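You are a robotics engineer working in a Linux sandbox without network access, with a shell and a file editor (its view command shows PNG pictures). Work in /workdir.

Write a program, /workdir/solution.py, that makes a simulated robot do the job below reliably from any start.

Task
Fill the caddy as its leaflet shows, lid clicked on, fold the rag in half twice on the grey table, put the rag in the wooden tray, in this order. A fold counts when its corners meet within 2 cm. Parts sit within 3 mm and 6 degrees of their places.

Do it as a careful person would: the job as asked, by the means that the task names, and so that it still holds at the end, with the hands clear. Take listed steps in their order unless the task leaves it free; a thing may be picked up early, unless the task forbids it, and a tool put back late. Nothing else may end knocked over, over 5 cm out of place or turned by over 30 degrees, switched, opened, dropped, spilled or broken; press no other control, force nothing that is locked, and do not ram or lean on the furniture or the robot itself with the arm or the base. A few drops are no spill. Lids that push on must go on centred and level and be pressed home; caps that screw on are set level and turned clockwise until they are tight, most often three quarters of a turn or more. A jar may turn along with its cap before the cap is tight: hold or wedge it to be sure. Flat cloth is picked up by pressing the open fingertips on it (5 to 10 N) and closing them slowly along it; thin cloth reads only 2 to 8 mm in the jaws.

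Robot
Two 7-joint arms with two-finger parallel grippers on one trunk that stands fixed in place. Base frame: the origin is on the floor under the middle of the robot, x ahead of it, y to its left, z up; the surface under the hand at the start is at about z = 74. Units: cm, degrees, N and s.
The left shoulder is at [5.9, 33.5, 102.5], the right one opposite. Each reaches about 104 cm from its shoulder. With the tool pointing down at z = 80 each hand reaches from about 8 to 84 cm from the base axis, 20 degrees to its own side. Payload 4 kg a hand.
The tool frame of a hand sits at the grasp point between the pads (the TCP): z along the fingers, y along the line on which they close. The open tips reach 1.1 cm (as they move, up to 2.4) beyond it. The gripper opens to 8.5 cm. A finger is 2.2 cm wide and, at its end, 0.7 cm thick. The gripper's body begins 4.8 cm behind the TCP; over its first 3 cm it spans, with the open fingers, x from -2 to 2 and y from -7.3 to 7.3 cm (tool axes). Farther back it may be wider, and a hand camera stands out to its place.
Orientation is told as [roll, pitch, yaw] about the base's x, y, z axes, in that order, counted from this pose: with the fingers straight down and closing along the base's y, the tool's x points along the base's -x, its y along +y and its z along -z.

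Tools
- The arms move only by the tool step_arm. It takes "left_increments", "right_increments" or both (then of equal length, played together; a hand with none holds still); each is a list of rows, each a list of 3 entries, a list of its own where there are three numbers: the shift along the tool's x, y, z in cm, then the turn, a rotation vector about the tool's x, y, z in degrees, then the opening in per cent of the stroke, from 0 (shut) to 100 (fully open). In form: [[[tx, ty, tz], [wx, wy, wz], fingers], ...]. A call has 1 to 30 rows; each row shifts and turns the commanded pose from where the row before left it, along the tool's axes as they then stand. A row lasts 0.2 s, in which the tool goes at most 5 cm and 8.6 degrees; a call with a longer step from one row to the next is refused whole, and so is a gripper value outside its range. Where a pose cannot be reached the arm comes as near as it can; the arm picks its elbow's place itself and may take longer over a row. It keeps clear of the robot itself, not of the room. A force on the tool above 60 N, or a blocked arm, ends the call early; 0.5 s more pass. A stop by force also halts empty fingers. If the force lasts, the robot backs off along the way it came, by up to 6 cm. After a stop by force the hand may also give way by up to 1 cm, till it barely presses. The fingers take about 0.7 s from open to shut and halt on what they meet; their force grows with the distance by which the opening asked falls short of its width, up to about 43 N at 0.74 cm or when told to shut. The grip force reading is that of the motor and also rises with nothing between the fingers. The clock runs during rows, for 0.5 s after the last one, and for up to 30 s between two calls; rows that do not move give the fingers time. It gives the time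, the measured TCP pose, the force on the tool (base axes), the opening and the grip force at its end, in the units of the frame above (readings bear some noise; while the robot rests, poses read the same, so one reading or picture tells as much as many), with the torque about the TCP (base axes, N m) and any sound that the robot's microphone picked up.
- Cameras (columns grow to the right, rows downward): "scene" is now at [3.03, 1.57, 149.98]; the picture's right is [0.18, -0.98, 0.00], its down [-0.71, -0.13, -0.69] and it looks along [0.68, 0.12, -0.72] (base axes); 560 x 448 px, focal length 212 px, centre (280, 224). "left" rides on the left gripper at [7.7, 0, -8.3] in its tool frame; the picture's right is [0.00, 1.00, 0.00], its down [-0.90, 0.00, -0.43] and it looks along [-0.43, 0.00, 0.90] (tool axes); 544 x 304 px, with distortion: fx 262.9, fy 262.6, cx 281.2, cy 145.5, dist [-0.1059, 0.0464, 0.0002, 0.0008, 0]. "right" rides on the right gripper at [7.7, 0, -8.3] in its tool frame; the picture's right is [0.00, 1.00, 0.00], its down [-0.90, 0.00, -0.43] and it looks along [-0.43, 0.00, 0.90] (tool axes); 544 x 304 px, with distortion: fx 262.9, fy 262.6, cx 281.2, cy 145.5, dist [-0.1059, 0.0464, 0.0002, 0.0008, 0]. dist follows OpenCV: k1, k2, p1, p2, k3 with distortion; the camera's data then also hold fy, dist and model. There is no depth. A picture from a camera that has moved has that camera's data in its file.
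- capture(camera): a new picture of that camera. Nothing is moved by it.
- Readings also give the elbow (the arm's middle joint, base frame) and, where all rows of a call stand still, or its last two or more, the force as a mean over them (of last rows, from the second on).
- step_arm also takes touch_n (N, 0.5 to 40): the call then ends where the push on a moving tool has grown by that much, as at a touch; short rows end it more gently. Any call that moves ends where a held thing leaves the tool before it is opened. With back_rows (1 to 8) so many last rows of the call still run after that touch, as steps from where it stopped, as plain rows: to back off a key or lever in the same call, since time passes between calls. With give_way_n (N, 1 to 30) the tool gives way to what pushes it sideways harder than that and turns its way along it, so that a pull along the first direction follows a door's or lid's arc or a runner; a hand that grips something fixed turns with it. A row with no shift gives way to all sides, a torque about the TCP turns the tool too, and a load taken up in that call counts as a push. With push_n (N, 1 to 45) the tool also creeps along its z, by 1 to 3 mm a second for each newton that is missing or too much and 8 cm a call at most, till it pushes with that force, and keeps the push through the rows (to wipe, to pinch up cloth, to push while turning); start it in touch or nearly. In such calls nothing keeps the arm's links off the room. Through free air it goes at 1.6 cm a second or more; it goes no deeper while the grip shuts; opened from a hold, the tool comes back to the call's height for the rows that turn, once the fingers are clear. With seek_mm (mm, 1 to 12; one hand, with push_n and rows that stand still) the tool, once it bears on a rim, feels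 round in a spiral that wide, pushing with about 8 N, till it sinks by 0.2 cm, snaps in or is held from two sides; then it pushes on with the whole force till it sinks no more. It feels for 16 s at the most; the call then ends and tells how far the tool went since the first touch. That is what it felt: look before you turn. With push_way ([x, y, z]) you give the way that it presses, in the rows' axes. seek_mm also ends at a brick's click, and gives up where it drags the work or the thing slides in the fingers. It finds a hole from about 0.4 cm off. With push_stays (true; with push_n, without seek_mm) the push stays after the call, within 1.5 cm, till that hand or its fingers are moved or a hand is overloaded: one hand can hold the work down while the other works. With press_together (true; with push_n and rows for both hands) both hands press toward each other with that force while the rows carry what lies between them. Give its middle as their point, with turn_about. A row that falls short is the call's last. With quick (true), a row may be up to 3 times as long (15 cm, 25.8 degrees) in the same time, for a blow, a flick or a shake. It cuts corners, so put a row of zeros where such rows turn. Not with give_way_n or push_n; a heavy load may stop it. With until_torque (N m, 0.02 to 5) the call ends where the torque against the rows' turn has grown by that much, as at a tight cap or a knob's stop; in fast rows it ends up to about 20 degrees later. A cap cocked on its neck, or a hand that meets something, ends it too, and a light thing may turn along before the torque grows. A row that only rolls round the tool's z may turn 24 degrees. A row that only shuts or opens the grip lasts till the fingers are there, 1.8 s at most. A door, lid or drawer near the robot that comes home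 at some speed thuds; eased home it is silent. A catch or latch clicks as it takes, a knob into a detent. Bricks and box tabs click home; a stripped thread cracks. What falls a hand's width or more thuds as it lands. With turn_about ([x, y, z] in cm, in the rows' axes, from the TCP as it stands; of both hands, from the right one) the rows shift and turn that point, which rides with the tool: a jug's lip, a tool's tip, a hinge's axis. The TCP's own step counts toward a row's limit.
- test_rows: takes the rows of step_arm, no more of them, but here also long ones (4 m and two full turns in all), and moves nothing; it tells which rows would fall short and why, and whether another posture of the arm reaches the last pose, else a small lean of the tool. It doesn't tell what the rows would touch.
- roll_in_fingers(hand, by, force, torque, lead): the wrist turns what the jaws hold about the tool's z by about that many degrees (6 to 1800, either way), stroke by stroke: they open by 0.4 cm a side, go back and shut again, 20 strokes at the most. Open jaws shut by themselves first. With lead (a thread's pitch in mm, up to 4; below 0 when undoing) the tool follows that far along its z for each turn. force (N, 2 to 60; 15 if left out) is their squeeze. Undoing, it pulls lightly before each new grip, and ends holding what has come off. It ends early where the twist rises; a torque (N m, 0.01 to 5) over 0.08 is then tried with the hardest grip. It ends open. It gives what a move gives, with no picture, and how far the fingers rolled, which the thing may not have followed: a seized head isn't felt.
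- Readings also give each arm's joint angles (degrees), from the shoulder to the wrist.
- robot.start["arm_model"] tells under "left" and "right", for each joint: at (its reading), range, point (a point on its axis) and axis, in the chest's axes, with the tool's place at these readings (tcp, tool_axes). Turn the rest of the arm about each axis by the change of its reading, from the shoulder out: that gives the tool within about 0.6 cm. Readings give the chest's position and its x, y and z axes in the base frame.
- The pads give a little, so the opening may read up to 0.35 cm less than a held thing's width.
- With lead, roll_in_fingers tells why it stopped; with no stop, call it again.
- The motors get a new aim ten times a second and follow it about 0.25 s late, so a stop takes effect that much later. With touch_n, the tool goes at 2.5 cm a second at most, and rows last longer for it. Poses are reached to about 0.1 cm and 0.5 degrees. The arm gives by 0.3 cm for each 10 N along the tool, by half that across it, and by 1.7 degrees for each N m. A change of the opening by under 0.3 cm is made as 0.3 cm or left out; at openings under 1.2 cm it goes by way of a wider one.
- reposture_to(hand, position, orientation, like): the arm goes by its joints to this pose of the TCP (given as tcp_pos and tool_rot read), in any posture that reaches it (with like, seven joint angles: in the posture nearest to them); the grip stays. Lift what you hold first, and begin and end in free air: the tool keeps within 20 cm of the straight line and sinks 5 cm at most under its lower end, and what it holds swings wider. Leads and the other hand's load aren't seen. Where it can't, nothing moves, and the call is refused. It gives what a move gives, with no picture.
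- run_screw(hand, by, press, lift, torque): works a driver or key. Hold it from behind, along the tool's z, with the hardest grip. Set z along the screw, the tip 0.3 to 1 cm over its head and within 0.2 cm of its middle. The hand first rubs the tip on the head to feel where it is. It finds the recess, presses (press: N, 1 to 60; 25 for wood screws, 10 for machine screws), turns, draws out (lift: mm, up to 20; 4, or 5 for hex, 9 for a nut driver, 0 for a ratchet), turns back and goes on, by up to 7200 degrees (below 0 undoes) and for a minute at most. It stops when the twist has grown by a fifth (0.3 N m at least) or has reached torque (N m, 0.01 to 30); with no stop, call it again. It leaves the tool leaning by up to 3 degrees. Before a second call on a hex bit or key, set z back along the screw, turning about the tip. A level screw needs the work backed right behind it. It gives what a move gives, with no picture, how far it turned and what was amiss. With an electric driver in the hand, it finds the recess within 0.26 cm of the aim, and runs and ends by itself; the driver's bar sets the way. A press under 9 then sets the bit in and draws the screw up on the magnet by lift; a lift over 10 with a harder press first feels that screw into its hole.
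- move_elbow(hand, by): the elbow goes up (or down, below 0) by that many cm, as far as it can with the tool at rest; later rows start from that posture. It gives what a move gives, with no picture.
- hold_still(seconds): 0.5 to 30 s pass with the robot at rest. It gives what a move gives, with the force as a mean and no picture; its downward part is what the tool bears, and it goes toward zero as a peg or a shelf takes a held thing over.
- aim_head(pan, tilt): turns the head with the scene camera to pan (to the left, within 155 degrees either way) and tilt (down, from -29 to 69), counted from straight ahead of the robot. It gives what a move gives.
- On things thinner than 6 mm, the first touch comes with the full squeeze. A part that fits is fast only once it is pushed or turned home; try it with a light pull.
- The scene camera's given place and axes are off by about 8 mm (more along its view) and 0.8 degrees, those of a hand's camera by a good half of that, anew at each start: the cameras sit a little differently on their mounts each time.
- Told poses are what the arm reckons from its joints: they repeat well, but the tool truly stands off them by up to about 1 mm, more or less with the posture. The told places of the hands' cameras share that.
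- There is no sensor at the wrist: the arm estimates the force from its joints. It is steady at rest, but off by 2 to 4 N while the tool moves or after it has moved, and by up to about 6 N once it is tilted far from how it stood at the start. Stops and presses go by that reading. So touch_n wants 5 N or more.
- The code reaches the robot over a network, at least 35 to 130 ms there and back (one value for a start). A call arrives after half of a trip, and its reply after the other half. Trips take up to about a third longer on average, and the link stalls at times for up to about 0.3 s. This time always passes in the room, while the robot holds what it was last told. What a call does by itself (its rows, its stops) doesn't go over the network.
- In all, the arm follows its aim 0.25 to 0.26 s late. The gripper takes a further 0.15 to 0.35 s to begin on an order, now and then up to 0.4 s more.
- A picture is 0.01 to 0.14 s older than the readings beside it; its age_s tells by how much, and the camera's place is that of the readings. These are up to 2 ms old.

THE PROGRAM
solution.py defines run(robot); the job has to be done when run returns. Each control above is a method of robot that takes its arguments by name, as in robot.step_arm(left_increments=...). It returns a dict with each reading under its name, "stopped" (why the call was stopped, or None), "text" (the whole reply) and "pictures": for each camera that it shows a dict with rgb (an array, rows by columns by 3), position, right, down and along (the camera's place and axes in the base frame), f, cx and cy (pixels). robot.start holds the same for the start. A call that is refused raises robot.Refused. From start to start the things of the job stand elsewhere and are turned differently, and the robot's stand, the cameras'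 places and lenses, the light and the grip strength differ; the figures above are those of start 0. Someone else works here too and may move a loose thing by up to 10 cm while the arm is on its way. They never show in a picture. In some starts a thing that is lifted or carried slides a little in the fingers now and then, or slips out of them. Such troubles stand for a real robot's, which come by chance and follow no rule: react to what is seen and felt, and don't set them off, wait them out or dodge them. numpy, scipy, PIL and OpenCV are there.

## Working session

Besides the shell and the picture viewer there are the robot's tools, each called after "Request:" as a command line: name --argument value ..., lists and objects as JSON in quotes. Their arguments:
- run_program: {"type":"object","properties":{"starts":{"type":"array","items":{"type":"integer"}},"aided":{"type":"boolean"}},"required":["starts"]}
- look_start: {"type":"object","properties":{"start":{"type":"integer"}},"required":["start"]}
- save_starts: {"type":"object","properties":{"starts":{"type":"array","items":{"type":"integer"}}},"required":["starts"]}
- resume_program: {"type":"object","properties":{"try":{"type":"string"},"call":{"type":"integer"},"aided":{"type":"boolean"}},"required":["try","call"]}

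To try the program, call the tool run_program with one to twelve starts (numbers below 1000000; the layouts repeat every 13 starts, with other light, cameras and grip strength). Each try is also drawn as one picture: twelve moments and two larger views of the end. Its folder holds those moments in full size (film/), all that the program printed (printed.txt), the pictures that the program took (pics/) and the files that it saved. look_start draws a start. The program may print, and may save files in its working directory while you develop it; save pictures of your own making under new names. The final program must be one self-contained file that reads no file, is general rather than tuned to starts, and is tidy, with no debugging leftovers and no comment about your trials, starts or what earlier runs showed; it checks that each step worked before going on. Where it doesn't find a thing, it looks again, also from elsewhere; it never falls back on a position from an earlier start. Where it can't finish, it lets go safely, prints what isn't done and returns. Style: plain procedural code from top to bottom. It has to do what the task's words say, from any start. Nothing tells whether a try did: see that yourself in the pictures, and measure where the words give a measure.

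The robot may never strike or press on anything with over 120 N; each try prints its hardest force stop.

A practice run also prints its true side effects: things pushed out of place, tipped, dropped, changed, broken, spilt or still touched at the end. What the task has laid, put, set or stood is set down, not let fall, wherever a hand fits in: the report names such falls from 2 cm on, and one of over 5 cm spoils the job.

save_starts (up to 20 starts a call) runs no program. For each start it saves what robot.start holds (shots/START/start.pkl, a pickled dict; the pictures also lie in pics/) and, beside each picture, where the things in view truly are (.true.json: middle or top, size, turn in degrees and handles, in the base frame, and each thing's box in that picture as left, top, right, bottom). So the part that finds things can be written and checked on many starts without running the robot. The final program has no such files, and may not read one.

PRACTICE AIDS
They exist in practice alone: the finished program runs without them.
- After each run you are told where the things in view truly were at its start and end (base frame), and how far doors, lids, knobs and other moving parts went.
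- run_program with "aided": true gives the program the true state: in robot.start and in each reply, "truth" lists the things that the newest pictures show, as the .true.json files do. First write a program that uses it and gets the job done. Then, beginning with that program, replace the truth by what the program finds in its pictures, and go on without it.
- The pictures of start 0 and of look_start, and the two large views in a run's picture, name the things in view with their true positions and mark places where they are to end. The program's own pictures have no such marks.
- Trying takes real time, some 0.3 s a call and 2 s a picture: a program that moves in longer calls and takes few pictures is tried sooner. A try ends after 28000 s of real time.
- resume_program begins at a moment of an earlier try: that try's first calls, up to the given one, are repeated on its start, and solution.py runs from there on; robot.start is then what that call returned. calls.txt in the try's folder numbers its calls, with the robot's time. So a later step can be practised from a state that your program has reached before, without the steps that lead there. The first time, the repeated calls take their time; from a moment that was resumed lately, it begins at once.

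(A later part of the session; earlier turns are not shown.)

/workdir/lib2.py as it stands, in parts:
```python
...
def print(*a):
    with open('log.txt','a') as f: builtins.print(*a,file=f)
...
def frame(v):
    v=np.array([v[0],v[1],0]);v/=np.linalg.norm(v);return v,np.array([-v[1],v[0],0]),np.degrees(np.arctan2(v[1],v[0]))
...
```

```bash
mkdir -p /workdir/src && cd /workdir && cat > src/a_head.py <<'E'
"""Fill the paste caddy, fold the rag in half twice and lay it in the wooden tray.

The right hand's camera measures the things by fitting their outlines to its pictures.
Lengths are in cm and angles in degrees, in the robot's base frame.
"""
import cv2
import numpy as np
from scipy.optimize import least_squares
from scipy.spatial.transform import Rotation

X, Y, Z = np.eye(3)
HANDS = ('left', 'right')
TABLE = 74.0

state = {}


class Trouble(Exception):
    """A step cannot be finished."""


def about(axis, angle):
    return Rotation.from_rotvec(np.asarray(axis, float) * np.radians(angle)).as_matrix()


def unit(v):
    return v / np.linalg.norm(v)


def flat(p):
    """The point on the table under p."""
    return np.array([p[0], p[1], TABLE])


def bearing(v):
    return np.degrees(np.arctan2(v[1], v[0]))


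def wrap(angle):
    return (angle + 180) % 360 - 180

E
cat > src/c_camera.py <<'E'

# ---------------------------------------------------------------- pictures

def neutral(rgb):
    """The tint that a camera gives to grey: the commonest one among the bright, pale pixels."""
    pixels = rgb.reshape(-1, 3).astype(float)
    pixels = pixels[(pixels.min(1) > 70) & (pixels.max(1) < 250)]
    tint = np.log(pixels[:, [0, 2]] / pixels[:, [1]])
    counts, bins, _ = np.histogram2d(*tint.T, bins=35, range=[[-0.35, 0.35]] * 2)
    peak = np.unravel_index(cv2.GaussianBlur(counts, (0, 0), 1).argmax(), counts.shape)
    red, blue = np.median(tint[np.abs(tint - bins[list(peak)] - 0.01).max(1) < 0.06], axis=0)
    return np.exp([red, 0, blue])


def develop(picture, camera):
    """A picture with its colours balanced and its camera's data as arrays."""
    if camera not in state['tint']:
        state['tint'][camera] = neutral(picture['rgb'])
    rgb = cv2.GaussianBlur((picture['rgb'] / state['tint'][camera]).astype(np.float32), (0, 0), 0.6)
    return {
        'camera': camera,
        'rgb': rgb,
        'position': np.array(picture['position'], float),
        'axes': np.array([picture['right'], picture['down'], picture['along']], float),
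        'lens': np.array([[picture['f'], 0, picture['cx']],
                          [0, picture.get('fy', picture['f']), picture['cy']], [0, 0, 1]]),
        'dist': np.array(picture.get('dist', np.zeros(5)), float),
    }


def mount(view, fix=None):
    """The camera's place and axes, corrected by its mounting error (shift, turn)."""
    fix = state['fix'][view['camera']] if fix is None else fix
    return view['position'] + fix[:3] @ view['axes'], about(fix[3:], 1) @ view['axes']


def to_pixels(view, points, fix=None):
    position, axes = mount(view, fix)
    local = (points - position) @ axes.T
    x, y = np.moveaxis(local[..., :2] / np.maximum(local[..., 2:], 0.1), -1, 0)
    k1, k2, p1, p2, k3 = view['dist']
    r = np.minimum(x * x + y * y, 3)
    gain = 1 + k1 * r + k2 * r ** 2 + k3 * r ** 3
    bent = np.stack([x * gain + 2 * p1 * x * y + p2 * (r + 2 * x * x),
                     y * gain + 2 * p2 * x * y + p1 * (r + 2 * y * y)], -1)
    return bent * np.diag(view['lens'])[:2] + view['lens'][:2, 2]


def sample(view, pixels):
    """The colours at a grid of pixels; NaN outside the picture."""
    pixels = np.clip(pixels, -9, 9999).astype(np.float32)
    return cv2.remap(view['rgb'], pixels[..., 0], pixels[..., 1], cv2.INTER_LINEAR,
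                     borderValue=(np.nan,) * 3)


def is_colour(rgb, name):
    """Which of these colours belong to a named kind; the test is on their tint alone."""
    lifted = np.maximum(rgb, 0) + 10
    red, blue = np.log(lifted[..., 0] / lifted[..., 1]), np.log(lifted[..., 2] / lifted[..., 1])
    if name == 'wood':
        return (red > 0.14) & (red < 0.55) & (blue < -0.17)
    if name == 'red':
        return (red > 0.36) & (blue > -0.25)
    if name == 'orange':
        return (red > 0.3) & (red - blue > 0.82) & (blue < -0.3)
    if name == 'green':
        return (red < -0.2) & (blue < 0.03)
    if name == 'damper':
        return is_colour(rgb, 'green') | is_colour(rgb, 'orange')
    if name == 'blue':
        return (blue > 0.13) & (blue - red > 0.25)
    if name == 'cream':
        return (blue < -0.1) & (red > -0.03) & (red < 0.2)
    return (np.abs(red) < 0.1) & (np.abs(blue) < 0.1) & (lifted[..., 1] > 60)


# ---------------------------------------------------------------- fitting shapes to pictures

def cylinder(radius, low, high, x=0.0, y=0.0):
    angles = np.radians(np.arange(0, 360, 7.5))
    return np.array([[x + radius * np.cos(a), y + radius * np.sin(a), z] for z in (low, high) for a in angles])


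def box(length, width, low, high, x=0.0, y=0.0):
    return np.array([[x + i * length / 2, y + j * width / 2, z] for i in (-1, 1) for j in (-1, 1) for z in (low, high)])


def placed(points, pose):
    """Points of a shape at a pose: x, y, z, then roll, pitch, yaw."""
    return Rotation.from_euler('xyz', pose[3:], degrees=True).apply(points) + pose[:3]


def outline(view, shape, pose):
    """Points on the outline of a shape's convex pieces, and the outward normals in the picture."""
    corners = [to_pixels(view, placed(piece, pose)).astype(np.float32) for piece in shape['pieces']]
    hulls = [cv2.convexHull(c, returnPoints=False).ravel() for c in corners]
    points, ahead = [], []
    for k, (piece, c, hull) in enumerate(zip(shape['pieces'], corners, hulls)):
        others = [corners[m][hulls[m]] for m in range(len(hulls)) if m != k and shape['solid']]
        for i, j in zip(hull, np.roll(hull, -1)):
            count = int(np.clip(np.linalg.norm(c[j] - c[i]) / 4, 1, 60))
            for t in (np.arange(count) + 0.5) / count:
                if all(cv2.pointPolygonTest(o, (c[i] + t * (c[j] - c[i])).tolist(), True) < -1 for o in others):
                    points.append(piece[i] + t * (piece[j] - piece[i]))
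                    ahead.append(points[-1] + 0.01 * (piece[j] - piece[i]))
    along = to_pixels(view, placed(ahead, pose)) - to_pixels(view, placed(points, pose))
    return np.array(points), along[:, ::-1] * [1, -1] / (np.linalg.norm(along, axis=1, keepdims=True) + 1e-9)


def find_edges(view, pixels, normals, colour, reach):
    """The sharpest edge of that colour along each normal, within reach pixels; NaN where there is none."""
    steps = np.arange(-reach - 3, reach + 3.1, 0.5)
    rgb = sample(view, pixels[:, None] + steps[:, None] * normals[:, None])
    change = rgb[:, 4:-8] - rgb[:, 8:-4]
    if colour:
        inside = is_colour(rgb, colour)
        strength = np.linalg.norm(change - change.mean(2, keepdims=True), axis=2)
        allowed = inside[:, 2:-10] & ~inside[:, 12:]
    else:
        strength = np.linalg.norm(change, axis=2)
        allowed = np.ones(strength.shape, bool)
    strength = np.nan_to_num(strength)
    before, middle, after = strength[:, :-2], strength[:, 1:-1], strength[:, 2:]
    peaks = middle * (allowed[:, 1:-1] & (middle >= before) & (middle > after) & (before * after > 0))
    rows, best = np.arange(len(pixels)), (peaks / (1 + (steps[7:-7] / reach) ** 2)).argmax(1)
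    a, b, c = before[rows, best], middle[rows, best], after[rows, best]
    offset = steps[7:-7][best] + 0.25 * (a - c) / np.minimum(a - 2 * b + c, -1e-6)
    return np.where(peaks[rows, best] > 5, offset, np.nan)


def match(view, shape, pose, reach):
    """Pairs the outline with the edges in a picture; also gives the share of it that found one."""
    points, normals = outline(view, shape, pose)
    pixels = to_pixels(view, placed(points, pose))
    offset = find_edges(view, pixels, normals, shape['colour'], reach)
    found = np.isfinite(offset)
    pairs = view, points[found], normals[found], ((pixels * normals).sum(1) + offset)[found]
    return pairs, np.mean(np.abs(np.nan_to_num(offset, nan=9)) < 1.3)


def misses(pairs, pose, fix=None):
    view, points, normals, edges = pairs
    return (to_pixels(view, placed(points, pose), fix) * normals).sum(1) - edges


def solve(residuals, spread, scale):
    """The robust least-squares step, whose entries are expected within about spread."""
    def all_residuals(step):
        r = residuals(step * spread)
        return np.r_[r / np.sqrt(1 + (r / scale) ** 2 / 2), step]
    return least_squares(all_residuals, np.zeros(len(spread)), diff_step=1e-4, max_nfev=25).x * spread


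def fit(view, shape, pose, freedom, reaches=(12, 6, 3, 2)):
    """Moves a pose along the rows of freedom till the outline fits; gives it with the share that fits."""
    start, freedom = np.array(pose, float), np.array(freedom, float)
    pose = start
    for reach in reaches:
        pairs, _ = match(view, shape, pose, reach)
        pose = pose + solve(lambda step: misses(pairs, pose + step @ freedom), np.ones(len(freedom)), reach / 2) @ freedom
    return pose, match(view, shape, pose, 2)[1]

E
cat > geo.py <<'E'
import pickle,glob,sys
exec(open('src/a_head.py').read()+open('src/c_camera.py').read())
np.set_printoptions(precision=2,suppress=True,linewidth=200)
def load(run,s):
    state['tint']={};state['fix']={'right':np.zeros(6),'scene':np.zeros(6),'left':np.zeros(6)};V={}
    for f in sorted(glob.glob(f'runs/{run}_start{s}/snap_*.pkl')):
        p,r=pickle.load(open(f,'rb'));n=f.split('snap_')[1][:-4]
        v=develop(p,'scene' if 'dist' not in p else 'right');v['T']={t['name']:t for t in r.get('truth',[])};v['r']=r;V[n]=v
    return V
def tpose(t,dz=None): return np.array([*t['centre'][:2],t['centre'][2]-(t['size'][2]/2 if dz is None else dz),0,0,t['yaw']],float)
def draw(v,shape,pose,im=None,k=4,col=(0,0,255)):
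    if im is None: im=cv2.resize(np.clip(v['rgb'][...,::-1],0,255).astype(np.uint8),None,fx=k,fy=k,interpolation=cv2.INTER_CUBIC)
    pts,n=outline(v,shape,pose)
    for q in to_pixels(v,placed(pts,pose)): cv2.circle(im,tuple(np.round((q+.5)*k-.5).astype(int).tolist()),1,col,-1)
    return im
def crop(im,v,P,w,h,k=4):
    q=to_pixels(v,np.array(P,float))*k;x=int(np.clip(q[0]-w/2,0,im.shape[1]-w));y=int(np.clip(q[1]-h/2,0,im.shape[0]-h));return im[y:y+h,x:x+w]
CAD={'pieces':[box(19,11,0,1),cylinder(3.25,1,2.2,-5,2),cylinder(2.8,1,2.2,5,2)],'colour':'wood','solid':True}
def calib(views,shape,pose):
    for reach in (24,14,8,4,2,2):
        P=[match(v,shape,pose,reach) for v in views];f0=state['fix']['right']
        F=np.array([[1,0,0,0,0,0],[0,1,0,0,0,0],[0,0,0,0,0,1.]])
        s=solve(lambda s:np.concatenate([misses(p,pose+s[6:]@F,f0+s[:6]) for p,_ in P]),np.array([.5]*6+[2,2,5]),reach/2)
        state['fix']['right']=f0+s[:6];pose=pose+s[6:]@F
    return pose,[round(q,2) for _,q in P],[round(float(np.std(misses(p,pose))),2) for p,_ in P]
if __name__=='__main__':
  for s in (0,1,2,5):
    V=load('029',s);vs=[V[n] for n in V if 'cal' in n or 'wide' in n];t=tpose(vs[0]['T']['paste caddy'])
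    pose,q,sd=calib(vs,CAD,t);print(s,state['tint']['right'],'fix',state['fix']['right'],'err',pose-t,q,sd)
E
python3 geo.py
```

```text
0 [0.96 1.   1.03] fix [ 0.04  0.23 -0.56 -0.01  0.06 -0.95] err [-0.01 -0.05  0.    0.    0.   -0.39] [np.float64(0.65), np.float64(0.88), np.float64(0.97), np.float64(0.84)] [0.63, 0.28, 0.21, 0.31]
1 [0.97 1.   1.  ] fix [ 0.23  0.22 -0.05 -0.05 -0.11 -0.49] err [-0.1  -0.08  0.    0.    0.   -0.43] [np.float64(0.99), np.float64(0.84), np.float64(0.99), np.float64(0.83)] [0.46, 0.23, 0.29, 0.29]
2 [0.98 1.   0.96] fix [ 0.16  0.82  0.76 -0.08  0.08  0.22] err [-0.13  0.04  0.    0.    0.   -0.09] [np.float64(0.89), np.float64(0.72), np.float64(0.97), np.float64(0.66)] [0.5, 0.22, 0.22, 0.34]
5 [0.85 1.   1.07] fix [-0.12  0.78 -0.3   0.38 -0.32  0.72] err [ 0.02 -0.05  0.    0.    0.    0.45] [np.float64(0.96), np.float64(0.96), np.float64(0.87), np.float64(0.97)] [0.46, 0.37, 0.3, 0.34]
```

```bash
cd /workdir && ls && ls src runs | head -100 && cat src/a_head.py && cat src/c_camera.py
```

```text
cad1.py
cl2.py
cl3.py
cl4.py
cl5.py
cl6.py
cl7.py
cl8.py
cl9.py
cloth.py
col.py
geo.py
grid.py
kin.py
lg.sh
lib0.py
lib1.py
lib2.py
main.py
mock.py
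mont.py
pics
pm.py
rel.py
runs
shots
sm.py
solution.py
src
start0
t1.py
t2.py
t3.py
v
vis0.py
runs:
002_start1
003_start1
004_start1
004_start3
004_start9
005_start1
005_start3
005_start9
006_start1
006_start3
006_start9
007_start1
007_start3
007_start9
008_start0
008_start1
008_start2
008_start3
008_start4
008_start9
009_start0
009_start1
009_start10
009_start11
009_start12
009_start2
009_start3
009_start4
009_start5
009_start6
009_start7
009_start9
010_start10
010_start11
010_start4
010_start5
010_start6
010_start7
011_start10
011_start11
011_start4
011_start5
011_start6
011_start7
012_start0
012_start1
012_start2
012_start4
012_start6
012_start7
013_start1
013_start10
013_start11
013_start2
013_start3
013_start4
013_start5
013_start6
013_start7
013_start9
014_start0
014_start1
014_start10
014_start13
014_start14
014_start17
014_start19
014_start20
014_start23
014_start4
014_start6
014_start7
015_start0
015_start1
015_start10
015_start13
015_start14
015_start17
015_start19
015_start23
015_start4
015_start6
016_start0
016_start1
016_start10
016_start11
016_start4
016_start6
017_start1
017_start10
017_start11
017_start12
017_start17
017_start2
017_start3
017_start4
017_start5
017_start6
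017_start7
"""Fill the paste caddy, fold the rag in half twice and lay it in the wooden tray.

The right hand's camera measures the things by fitting their outlines to its pictures.
Lengths are in cm and angles in degrees, in the robot's base frame.
"""
import cv2
import numpy as np
from scipy.optimize import least_squares
from scipy.spatial.transform import Rotation

X, Y, Z = np.eye(3)
HANDS = ('left', 'right')
TABLE = 74.0

state = {}


class Trouble(Exception):
    """A step cannot be finished."""


def about(axis, angle):
    return Rotation.from_rotvec(np.asarray(axis, float) * np.radians(angle)).as_matrix()


def unit(v):
    return v / np.linalg.norm(v)


def flat(p):
    """The point on the table under p."""
    return np.array([p[0], p[1], TABLE])


def bearing(v):
    return np.degrees(np.arctan2(v[1], v[0]))


def wrap(angle):
    return (angle + 180) % 360 - 180


# ---------------------------------------------------------------- pictures

def neutral(rgb):
    """The tint that a camera gives to grey: the commonest one among the bright, pale pixels."""
    pixels = rgb.reshape(-1, 3).astype(float)
    pixels = pixels[(pixels.min(1) > 70) & (pixels.max(1) < 250)]
    tint = np.log(pixels[:, [0, 2]] / pixels[:, [1]])
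    counts, bins, _ = np.histogram2d(*tint.T, bins=35, range=[[-0.35, 0.35]] * 2)
    peak = np.unravel_index(cv2.GaussianBlur(counts, (0, 0), 1).argmax(), counts.shape)
    red, blue = np.median(tint[np.abs(tint - bins[list(peak)] - 0.01).max(1) < 0.06], axis=0)
    return np.exp([red, 0, blue])


def develop(picture, camera):
    """A picture with its colours balanced and its camera's data as arrays."""
    if camera not in state['tint']:
        state['tint'][camera] = neutral(picture['rgb'])
    rgb = cv2.GaussianBlur((picture['rgb'] / state['tint'][camera]).astype(np.float32), (0, 0), 0.6)
    return {
        'camera': camera,
        'rgb': rgb,
        'position': np.array(picture['position'], float),
        'axes': np.array([picture['right'], picture['down'], picture['along']], float),
        'lens': np.array([[picture['f'], 0, picture['cx']],
                          [0, picture.get('fy', picture['f']), picture['cy']], [0, 0, 1]]),
        'dist': np.array(picture.get('dist', np.zeros(5)), float),
    }


def mount(view, fix=None):
    """The camera's place and axes, corrected by its mounting error (shift, turn)."""
    fix = state['fix'][view['camera']] if fix is None else fix
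    return view['position'] + fix[:3] @ view['axes'], about(fix[3:], 1) @ view['axes']


def to_pixels(view, points, fix=None):
    position, axes = mount(view, fix)
    local = (points - position) @ axes.T
    x, y = np.moveaxis(local[..., :2] / np.maximum(local[..., 2:], 0.1), -1, 0)
    k1, k2, p1, p2, k3 = view['dist']
    r = np.minimum(x * x + y * y, 3)
    gain = 1 + k1 * r + k2 * r ** 2 + k3 * r ** 3
    bent = np.stack([x * gain + 2 * p1 * x * y + p2 * (r + 2 * x * x),
                     y * gain + 2 * p2 * x * y + p1 * (r + 2 * y * y)], -1)
    return bent * np.diag(view['lens'])[:2] + view['lens'][:2, 2]


def sample(view, pixels):
    """The colours at a grid of pixels; NaN outside the picture."""
    pixels = np.clip(pixels, -9, 9999).astype(np.float32)
    return cv2.remap(view['rgb'], pixels[..., 0], pixels[..., 1], cv2.INTER_LINEAR,
                     borderValue=(np.nan,) * 3)


def is_colour(rgb, name):
    """Which of these colours belong to a named kind; the test is on their tint alone."""
    lifted = np.maximum(rgb, 0) + 10
    red, blue = np.log(lifted[..., 0] / lifted[..., 1]), np.log(lifted[..., 2] / lifted[..., 1])
    if name == 'wood':
        return (red > 0.14) & (red < 0.55) & (blue < -0.17)
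    if name == 'red':
        return (red > 0.36) & (blue > -0.25)
    if name == 'orange':
        return (red > 0.3) & (red - blue > 0.82) & (blue < -0.3)
    if name == 'green':
        return (red < -0.2) & (blue < 0.03)
    if name == 'damper':
        return is_colour(rgb, 'green') | is_colour(rgb, 'orange')
    if name == 'blue':
        return (blue > 0.13) & (blue - red > 0.25)
    if name == 'cream':
        return (blue < -0.1) & (red > -0.03) & (red < 0.2)
    return (np.abs(red) < 0.1) & (np.abs(blue) < 0.1) & (lifted[..., 1] > 60)


# ---------------------------------------------------------------- fitting shapes to pictures

def cylinder(radius, low, high, x=0.0, y=0.0):
    angles = np.radians(np.arange(0, 360, 7.5))
    return np.array([[x + radius * np.cos(a), y + radius * np.sin(a), z] for z in (low, high) for a in angles])


def box(length, width, low, high, x=0.0, y=0.0):
    return np.array([[x + i * length / 2, y + j * width / 2, z] for i in (-1, 1) for j in (-1, 1) for z in (low, high)])


def placed(points, pose):
    """Points of a shape at a pose: x, y, z, then roll, pitch, yaw."""
    return Rotation.from_euler('xyz', pose[3:], degrees=True).apply(points) + pose[:3]


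def outline(view, shape, pose):
    """Points on the outline of a shape's convex pieces, and the outward normals in the picture."""
    corners = [to_pixels(view, placed(piece, pose)).astype(np.float32) for piece in shape['pieces']]
    hulls = [cv2.convexHull(c, returnPoints=False).ravel() for c in corners]
    points, ahead = [], []
    for k, (piece, c, hull) in enumerate(zip(shape['pieces'], corners, hulls)):
        others = [corners[m][hulls[m]] for m in range(len(hulls)) if m != k and shape['solid']]
        for i, j in zip(hull, np.roll(hull, -1)):
            count = int(np.clip(np.linalg.norm(c[j] - c[i]) / 4, 1, 60))
            for t in (np.arange(count) + 0.5) / count:
                if all(cv2.pointPolygonTest(o, (c[i] + t * (c[j] - c[i])).tolist(), True) < -1 for o in others):
                    points.append(piece[i] + t * (piece[j] - piece[i]))
                    ahead.append(points[-1] + 0.01 * (piece[j] - piece[i]))
    along = to_pixels(view, placed(ahead, pose)) - to_pixels(view, placed(points, pose))
    return np.array(points), along[:, ::-1] * [1, -1] / (np.linalg.norm(along, axis=1, keepdims=True) + 1e-9)


def find_edges(view, pixels, normals, colour, reach):
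    """The sharpest edge of that colour along each normal, within reach pixels; NaN where there is none."""
    steps = np.arange(-reach - 3, reach + 3.1, 0.5)
    rgb = sample(view, pixels[:, None] + steps[:, None] * normals[:, None])
    change = rgb[:, 4:-8] - rgb[:, 8:-4]
    if colour:
        inside = is_colour(rgb, colour)
        strength = np.linalg.norm(change - change.mean(2, keepdims=True), axis=2)
        allowed = inside[:, 2:-10] & ~inside[:, 12:]
    else:
        strength = np.linalg.norm(change, axis=2)
        allowed = np.ones(strength.shape, bool)
    strength = np.nan_to_num(strength)
    before, middle, after = strength[:, :-2], strength[:, 1:-1], strength[:, 2:]
    peaks = middle * (allowed[:, 1:-1] & (middle >= before) & (middle > after) & (before * after > 0))
    rows, best = np.arange(len(pixels)), (peaks / (1 + (steps[7:-7] / reach) ** 2)).argmax(1)
    a, b, c = before[rows, best], middle[rows, best], after[rows, best]
    offset = steps[7:-7][best] + 0.25 * (a - c) / np.minimum(a - 2 * b + c, -1e-6)
    return np.where(peaks[rows, best] > 5, offset, np.nan)


def match(view, shape, pose, reach):
    """Pairs the outline with the edges in a picture; also gives the share of it that found one."""
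    points, normals = outline(view, shape, pose)
    pixels = to_pixels(view, placed(points, pose))
    offset = find_edges(view, pixels, normals, shape['colour'], reach)
    found = np.isfinite(offset)
    pairs = view, points[found], normals[found], ((pixels * normals).sum(1) + offset)[found]
    return pairs, np.mean(np.abs(np.nan_to_num(offset, nan=9)) < 1.3)


def misses(pairs, pose, fix=None):
    view, points, normals, edges = pairs
    return (to_pixels(view, placed(points, pose), fix) * normals).sum(1) - edges


def solve(residuals, spread, scale):
    """The robust least-squares step, whose entries are expected within about spread."""
    def all_residuals(step):
        r = residuals(step * spread)
        return np.r_[r / np.sqrt(1 + (r / scale) ** 2 / 2), step]
    return least_squares(all_residuals, np.zeros(len(spread)), diff_step=1e-4, max_nfev=25).x * spread


def fit(view, shape, pose, freedom, reaches=(12, 6, 3, 2)):
    """Moves a pose along the rows of freedom till the outline fits; gives it with the share that fits."""
    start, freedom = np.array(pose, float), np.array(freedom, float)
    pose = start
    for reach in reaches:
        pairs, _ = match(view, shape, pose, reach)
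        pose = pose + solve(lambda step: misses(pairs, pose + step @ freedom), np.ones(len(freedom)), reach / 2) @ freedom
    return pose, match(view, shape, pose, 2)[1]
```

```bash
cd /workdir && cat geo.py && cat lib2.py && cat cad1.py && cat main.py
```

```text
import pickle,glob,sys
exec(open('src/a_head.py').read()+open('src/c_camera.py').read())
np.set_printoptions(precision=2,suppress=True,linewidth=200)
def load(run,s):
    state['tint']={};state['fix']={'right':np.zeros(6),'scene':np.zeros(6),'left':np.zeros(6)};V={}
    for f in sorted(glob.glob(f'runs/{run}_start{s}/snap_*.pkl')):
        p,r=pickle.load(open(f,'rb'));n=f.split('snap_')[1][:-4]
        v=develop(p,'scene' if 'dist' not in p else 'right');v['T']={t['name']:t for t in r.get('truth',[])};v['r']=r;V[n]=v
    return V
def tpose(t,dz=None): return np.array([*t['centre'][:2],t['centre'][2]-(t['size'][2]/2 if dz is None else dz),0,0,t['yaw']],float)
def draw(v,shape,pose,im=None,k=4,col=(0,0,255)):
    if im is None: im=cv2.resize(np.clip(v['rgb'][...,::-1],0,255).astype(np.uint8),None,fx=k,fy=k,interpolation=cv2.INTER_CUBIC)
    pts,n=outline(v,shape,pose)
    for q in to_pixels(v,placed(pts,pose)): cv2.circle(im,tuple(np.round((q+.5)*k-.5).astype(int).tolist()),1,col,-1)
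    return im
def crop(im,v,P,w,h,k=4):
    q=to_pixels(v,np.array(P,float))*k;x=int(np.clip(q[0]-w/2,0,im.shape[1]-w));y=int(np.clip(q[1]-h/2,0,im.shape[0]-h));return im[y:y+h,x:x+w]
CAD={'pieces':[box(19,11,0,1),cylinder(3.25,1,2.2,-5,2),cylinder(2.8,1,2.2,5,2)],'colour':'wood','solid':True}
def calib(views,shape,pose):
    for reach in (24,14,8,4,2,2):
        P=[match(v,shape,pose,reach) for v in views];f0=state['fix']['right']
        F=np.array([[1,0,0,0,0,0],[0,1,0,0,0,0],[0,0,0,0,0,1.]])
        s=solve(lambda s:np.concatenate([misses(p,pose+s[6:]@F,f0+s[:6]) for p,_ in P]),np.array([.5]*6+[2,2,5]),reach/2)
        state['fix']['right']=f0+s[:6];pose=pose+s[6:]@F
    return pose,[round(q,2) for _,q in P],[round(float(np.std(misses(p,pose))),2) for p,_ in P]
if __name__=='__main__':
  for s in (0,1,2,5):
    V=load('029',s);vs=[V[n] for n in V if 'cal' in n or 'wide' in n];t=tpose(vs[0]['T']['paste caddy'])
    pose,q,sd=calib(vs,CAD,t);print(s,state['tint']['right'],'fix',state['fix']['right'],'err',pose-t,q,sd)
import numpy as np, cv2, pickle, time, builtins
from scipy.spatial.transform import Rotation as Rot
np.set_printoptions(precision=1,suppress=True,linewidth=200)
R0=np.diag([-1.,1,-1]); UP=np.array([0,0,1.])
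S={}; CMD={}
class Abort(Exception): pass
def print(*a):
    with open('log.txt','a') as f: builtins.print(*a,file=f)
def rot(r=0,p=0,y=0): return Rot.from_euler('xyz',[r,p,y],degrees=True).as_matrix()@R0
def down(y): return rot(0,0,y)
def about(ax,deg): return Rot.from_rotvec(np.array(ax)*np.radians(deg)).as_matrix()
def pose(h): return np.array(S['r'][h+'_tcp_pos']),rot(*S['r'][h+'_tool_rot'])
def sync(h): CMD[h]=pose(h)
def begin(robot):
    S['r']=robot.start; S['robot']=robot
    for h in ('left','right'): sync(h)
def extra(): return [l[:110] for l in S['r']['text'].split('\n') if l and not l.startswith(('clock','left_','right_','chest','head pan','left joints','right joints','stops so'))]
def show(tag,hs=('left','right'),J=False):
    r=S['r']
    s=f"  {tag} t={r['clock']}"
    for h in hs:
        s+=f" | {h[0]} {r[h+'_tcp_pos']} {r[h+'_tool_rot']} F{r[h+'_wrist_force']} w{r[h+'_width']} {r[h+'_finger_force']}"
        if J: s+=f" J{np.round(r[h+'_joint angles']).astype(int).tolist()} e{np.round(r[h+'_elbow']).astype(int).tolist()}"
    print(s.replace(', ',' '),extra() or '')
def path(P,step=4.5,turn=8,**kw):
    robot=S['robot']
    cur={h:CMD[h] for h in P}; rows={h:[] for h in P}
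    for k in range(len(next(iter(P.values())))):
        n=1
        for h in P:
            n=max(n,int(np.ceil(np.linalg.norm(np.array(P[h][k][0])-cur[h][0])/step)),int(np.ceil(np.degrees(Rot.from_matrix(cur[h][1].T@P[h][k][1]).magnitude())/turn)))
        for h in P:
            p1,Rb,g=P[h][k];p1=np.array(p1,float);p0,R=cur[h]
            rv=Rot.from_matrix(R.T@Rb).as_rotvec()
            for i in range(n):
                rows[h].append([(R.T@(p1-p0)/n).tolist(),np.degrees(rv/n).tolist(),float(g)])
                R=R@Rot.from_rotvec(rv/n).as_matrix()
            cur[h]=(p1,Rb)
    n=len(next(iter(rows.values())))
    for i in range(0,n,30):
        S['r']=robot.step_arm(**{h+'_increments':rows[h][i:i+30] for h in P},**kw)
        if S['r']['stopped'] or 'out of reach' in S['r']['text']:
            if 'touch_n' not in kw:
                print('!!',S['r']['stopped'],extra());show('!!',J=True)
                if not S.get('goon'): raise Abort()
            break
    for h in P:
        CMD[h]=cur[h]
        if S['r']['stopped'] or 'push_n' in kw or np.linalg.norm(pose(h)[0]-cur[h][0])>.35: sync(h)
    return S['r']
def still(G,**kw):
    S['r']=S['robot'].step_arm(**{h+'_increments':[[[0,0,0],[0,0,0],float(g)] for g in G[h]] for h in G},**kw)
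    if 'push_n' in kw or S['r']['stopped']:
        for h in G:
            p,R=pose(h); CMD[h]=(p-UP*0.03*max(0,S['r'][h+'_wrist_force'][2]),CMD[h][1])
    return S['r']
def azi(h,p):
    s=1 if h=='left' else -1
    return -s*np.degrees(np.arctan2(p[1]-33.5*s,p[0]-6))
def home(h,p,yaw):
    s=1 if h=='left' else -1
    q1=azi(h,p);q7=s*(180-yaw)-q1
    S['r']=S['robot'].reposture_to(hand=h,position=list(map(float,p)),orientation=[0,0,float((yaw+180)%360-180)],like=[q1,15,0,100,0,65,float(np.clip(q7,-170,170))])
    CMD[h]=(np.array(p,float),down(yaw))
def yawof(h):
    s=1 if h=='left' else -1
    est=180-s*(S['r'][h+'_joint angles'][6]+azi(h,CMD[h][0]))
    y=np.degrees(np.arctan2(-CMD[h][1][0,1],CMD[h][1][1,1]))
    return est+(y-est+180)%360-180
def go(T,**kw):
    y0={h:yawof(h) for h in T};n=max(1,*[int(np.ceil(abs(T[h][1]-y0[h])/90)) for h in T])
    return path({h:[(CMD[h][0]+(np.array(T[h][0])-CMD[h][0])*(i+1)/n,down(y0[h]+(T[h][1]-y0[h])*(i+1)/n),T[h][2]) for i in range(n)] for h in T},**kw)
def snap(c,name=None):
    r=S['robot'].capture(camera=c)
    p=r['pictures'][c]
    S['T']={t['name']:t for t in r.get('truth',[])}
    if name: pickle.dump((p,{k:v for k,v in r.items() if k!='pictures'}),open(f'snap_{name}.pkl','wb'))
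    return p
def gaps(c): return [round(float(np.linalg.norm(c[i]-c[j])),1) for i,j in ((0,3),(1,2),(0,1),(3,2),(0,2),(1,3))]
def rag(c='left',tag=''):
    snap(c)
    t=S['T'].get('rag')
    if t is None: snap('scene'); t=S['T']['rag']
    c=np.array(t['own_corners'])
    print('  rag',tag,str(t['own_corners']).replace(', ',' '),'top',t['top_z'],t['lies_open'],gaps(c))
    S['open']=t['lies_open'];S['top']=t['top_z']
    return c
def ext(w): return float(np.interp(w,[0,1.73,3.44,5.12,6.84,8.52],[2.42,2.44,2.33,2.08,1.68,1.09]))
def pct(w): return float(np.clip(w/8.52*100,0,100))
def W(h): return S['r'][h+'_width']
def pinch(hs,w,n=7,rows=12):
    g=pct(w)
    still({h:[g]*4 for h in hs},push_n=n);show('push',hs)
    still({h:list(np.linspace(g,0,rows))+[0,0] for h in hs},push_n=n);show('shut',hs)
def frame(v):
    v=np.array([v[0],v[1],0]);v/=np.linalg.norm(v);return v,np.array([-v[1],v[0],0]),np.degrees(np.arctan2(v[1],v[0]))
def tcp(tip,R,w=0):
    z=R[:,2];s=np.linalg.norm(z[:2])
    return tip-z*ext(w)+UP*1.1*s
def which(robot):
    T={t['name']:t for t in robot.start['truth']}
    c=np.array(T['rag']['own_corners'])
    L=[440,403,405,409,348,311,304,368,-1,397,325,291,407];k=int(round(c[0,0]*10))
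    return (L.index(k) if k in L else 8),c,T
N=[0]
def shot(tag,cam='right'):
    N[0]+=1;snap(cam,f'{N[0]:02d}_{tag}');S.setdefault('K',{}).update(S['T']);return S['K']
def inrange(p,y,m=160):
    c=180+azi('right',p);y=c+(y-c+180)%360-180
    return y if abs(y-c)<m else None
def clearance(p,yaw,w,zt,obs):
    R=down(yaw);x,y=R[:2,0],R[:2,1];best=9
    for q,r,top in obs:
        d=np.array(q[:2])-p[:2];a,b=abs(d@x),abs(d@y)
        for hx,hy,z in ((1.1,w/2+1.3,zt),(1.5,w/2+2.5,zt+3),(2,7.3,zt+6.5)):
            if top>z-.3: best=min(best,np.hypot(max(a-hx,0),max(b-hy,0))-r)
        if top>zt+7: best=min(best,np.hypot(max(abs(d@x-7.7)-2.5,0),max(b-5.3,0))-r)
    return best
def obstacles(K,skip):
    o=[(K[n]['centre'],K[n]['size'][0]/2,K[n]['foot_top_z'][1]) for n in ('paste jar','jar lid','sponge damper') if n!=skip]
    for n in ('round brush','brush rest','paste caddy'):
        if n==skip or skip=='round brush': continue
        t=K[n];e=about(UP,t['yaw']);r=t['size'][1]/2
        o+=[(np.array(t['centre'])+e[:,0]*s,r,t['foot_top_z'][1]) for s in np.linspace(-1,1,7)*(t['size'][0]/2-r)]
    return o
def place_of(K,x,y):
    t=K['paste caddy'];p=np.array(t['centre'])+about(UP,t['yaw'])@[x,y,0];p[2]=74;return p
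def local(K,n):
    t=K['paste caddy'];d=about(UP,-t['yaw'])@(np.array(K[n]['centre'])-t['centre'])+[0,0,1.4]
    return f"{d} yaw {(K[n]['yaw']-t['yaw']+180)%360-180} tilt {K[n]['tilt']} foot {K[n]['foot_top_z']}"
def move(name,w,wo,zt,rise,xy,turn,force):
    h='right';K=S['K'];p=np.array(K[name]['centre']);p[2]=74;q=place_of(K,*xy);cy=K['paste caddy']['yaw']
    obs=obstacles(K,name)+[((S['edge']+40,S['ty']-28+k,0),3,100) for k in range(0,50,4)]
    opts=[]
    for y in (np.arange(0,360,10) if name!='round brush' else K[name]['yaw']+np.array([0,180])):
        for y2 in ([y+cy-K[name]['yaw']] if turn else np.arange(0,360,10)):
            a,b=inrange(p,y),inrange(q,y2)
            if a is None or b is None: continue
            cl=min(clearance(p,a,wo,zt,obs),clearance(q,b,wo-.5,zt+rise,[o for o in obs[:2] if np.linalg.norm(o[0][:2]-q[:2])>1]),2)
            opts.append((cl-(abs(a-180)+abs(b-180)+abs(a-b))/600,a,b,cl))
    _,a,b,cl=max(opts);g=pct(wo)
    go({h:(p+[0,0,22],a,g)});K=shot('over_'+name[-3:])
    p1=np.array(K[name]['centre']);p1[2]=74
    if np.linalg.norm(p1-p)>.3: print('= MOVED',name,p1-p)
    p=p1;go({h:(p+[0,0,14],a,g)});K=shot('near_'+name[-3:]);p=np.array(K[name]['centre']);p[2]=74;y0=K[name]['yaw']
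    z=zt-74+ext(w)
    go({h:(p+[0,0,z+3],a,g)});go({h:(p+[0,0,z],a,g)},step=1)
    still({h:[pct(w+.5),pct(w),pct(w-.3),pct(w-.9),pct(w-.9),pct(w-.9)]});g=pct(w-.9);show('grip',[h]);o=f'= {name} yaw {a:.0f} {b:.0f} cl {cl:.1f} w {W(h)}'
    hz=max(z+rise+2.5,z+4 if name=='paste jar' else 0)
    go({h:(p+[0,0,z+1],a,g)},step=1);go({h:(p+[0,0,z+9],a,g)});K=shot('held_'+name[-3:]);show('held',[h])
    o+=f" in {pose(h)[1].T@(np.array(K[name]['centre'])-pose(h)[0])}"
    go({h:(q+[0,0,z+9],b,g)});K=shot('above_'+name[-3:]);q=place_of(K,*xy)
    o+=f" {pose(h)[1].T@(np.array(K[name]['centre'])-pose(h)[0])} t{K[name]['tilt']}"
    go({h:(q+[0,0,z+rise+2.4],b,g)});K=shot('low_'+name[-3:])
    go({h:(q+[0,0,z+rise-1],b,g)},step=.25,touch_n=6);show('touch',[h]);o+=f" touch {pose(h)[0][2]-74-z:.2f} F{S['r']['right_wrist_force'][2]}"
    if force:
        still({h:[g]*12},push_n=force);show('pushed',[h]);o+=f" push {pose(h)[0][2]-74-z:.2f} F{S['r']['right_wrist_force'][2]} {extra()}"
    g=pct(w+1.2);still({h:[pct(w),g,g,g]})
    go({h:(pose(h)[0]+[0,0,3],b,g)},step=1.5);go({h:(q+[0,0,20],b,100)});K=shot('done_'+name[-3:])
    print(o,'\n=    ',local(K,name))
def caddy(T):
    h='right';S['K']=dict(T);K=S['K'];m=np.mean([K[n]['centre'] for n in ('paste jar','jar lid','paste caddy')],0);m[2]=74
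    home(h,m+[-4,0,32],180);still({h:[100]*2});shot('scene','scene');shot('wide0')
    c=place_of(K,0,0)
    for y,z in ((90,18),(180,26),(270,18)):
        go({h:(c+[0,0,z],y,100)});shot(f'cal{y}')
    move('paste jar',5,7.5,77.3,.8,(-5,2),True,0)
    move('jar lid',5.2,7.2,74.35,6.2,(-5,2),False,25)
    move('sponge damper',4.2,6.2,75.8,.8,(5,2),False,0)
    move('round brush',1.4,3.4,75.05,.35,(0,-3.4),True,0)
    print('= end',*[f'\n=   {n} {local(K,n)}' for n in ('paste jar','jar lid')],K['paste caddy']['centre'],T['paste caddy']['centre'])
def run(robot):
    import os
    begin(robot);k=int(os.getcwd().split('start')[-1])
    s,c,T=which(robot)
    S['edge']=T['grey table']['top'][0]-29;S['ty']=T['grey table']['top'][1]
    print('== start',k)
    try: caddy(T)
    except Abort: snap('right');snap('scene')
```

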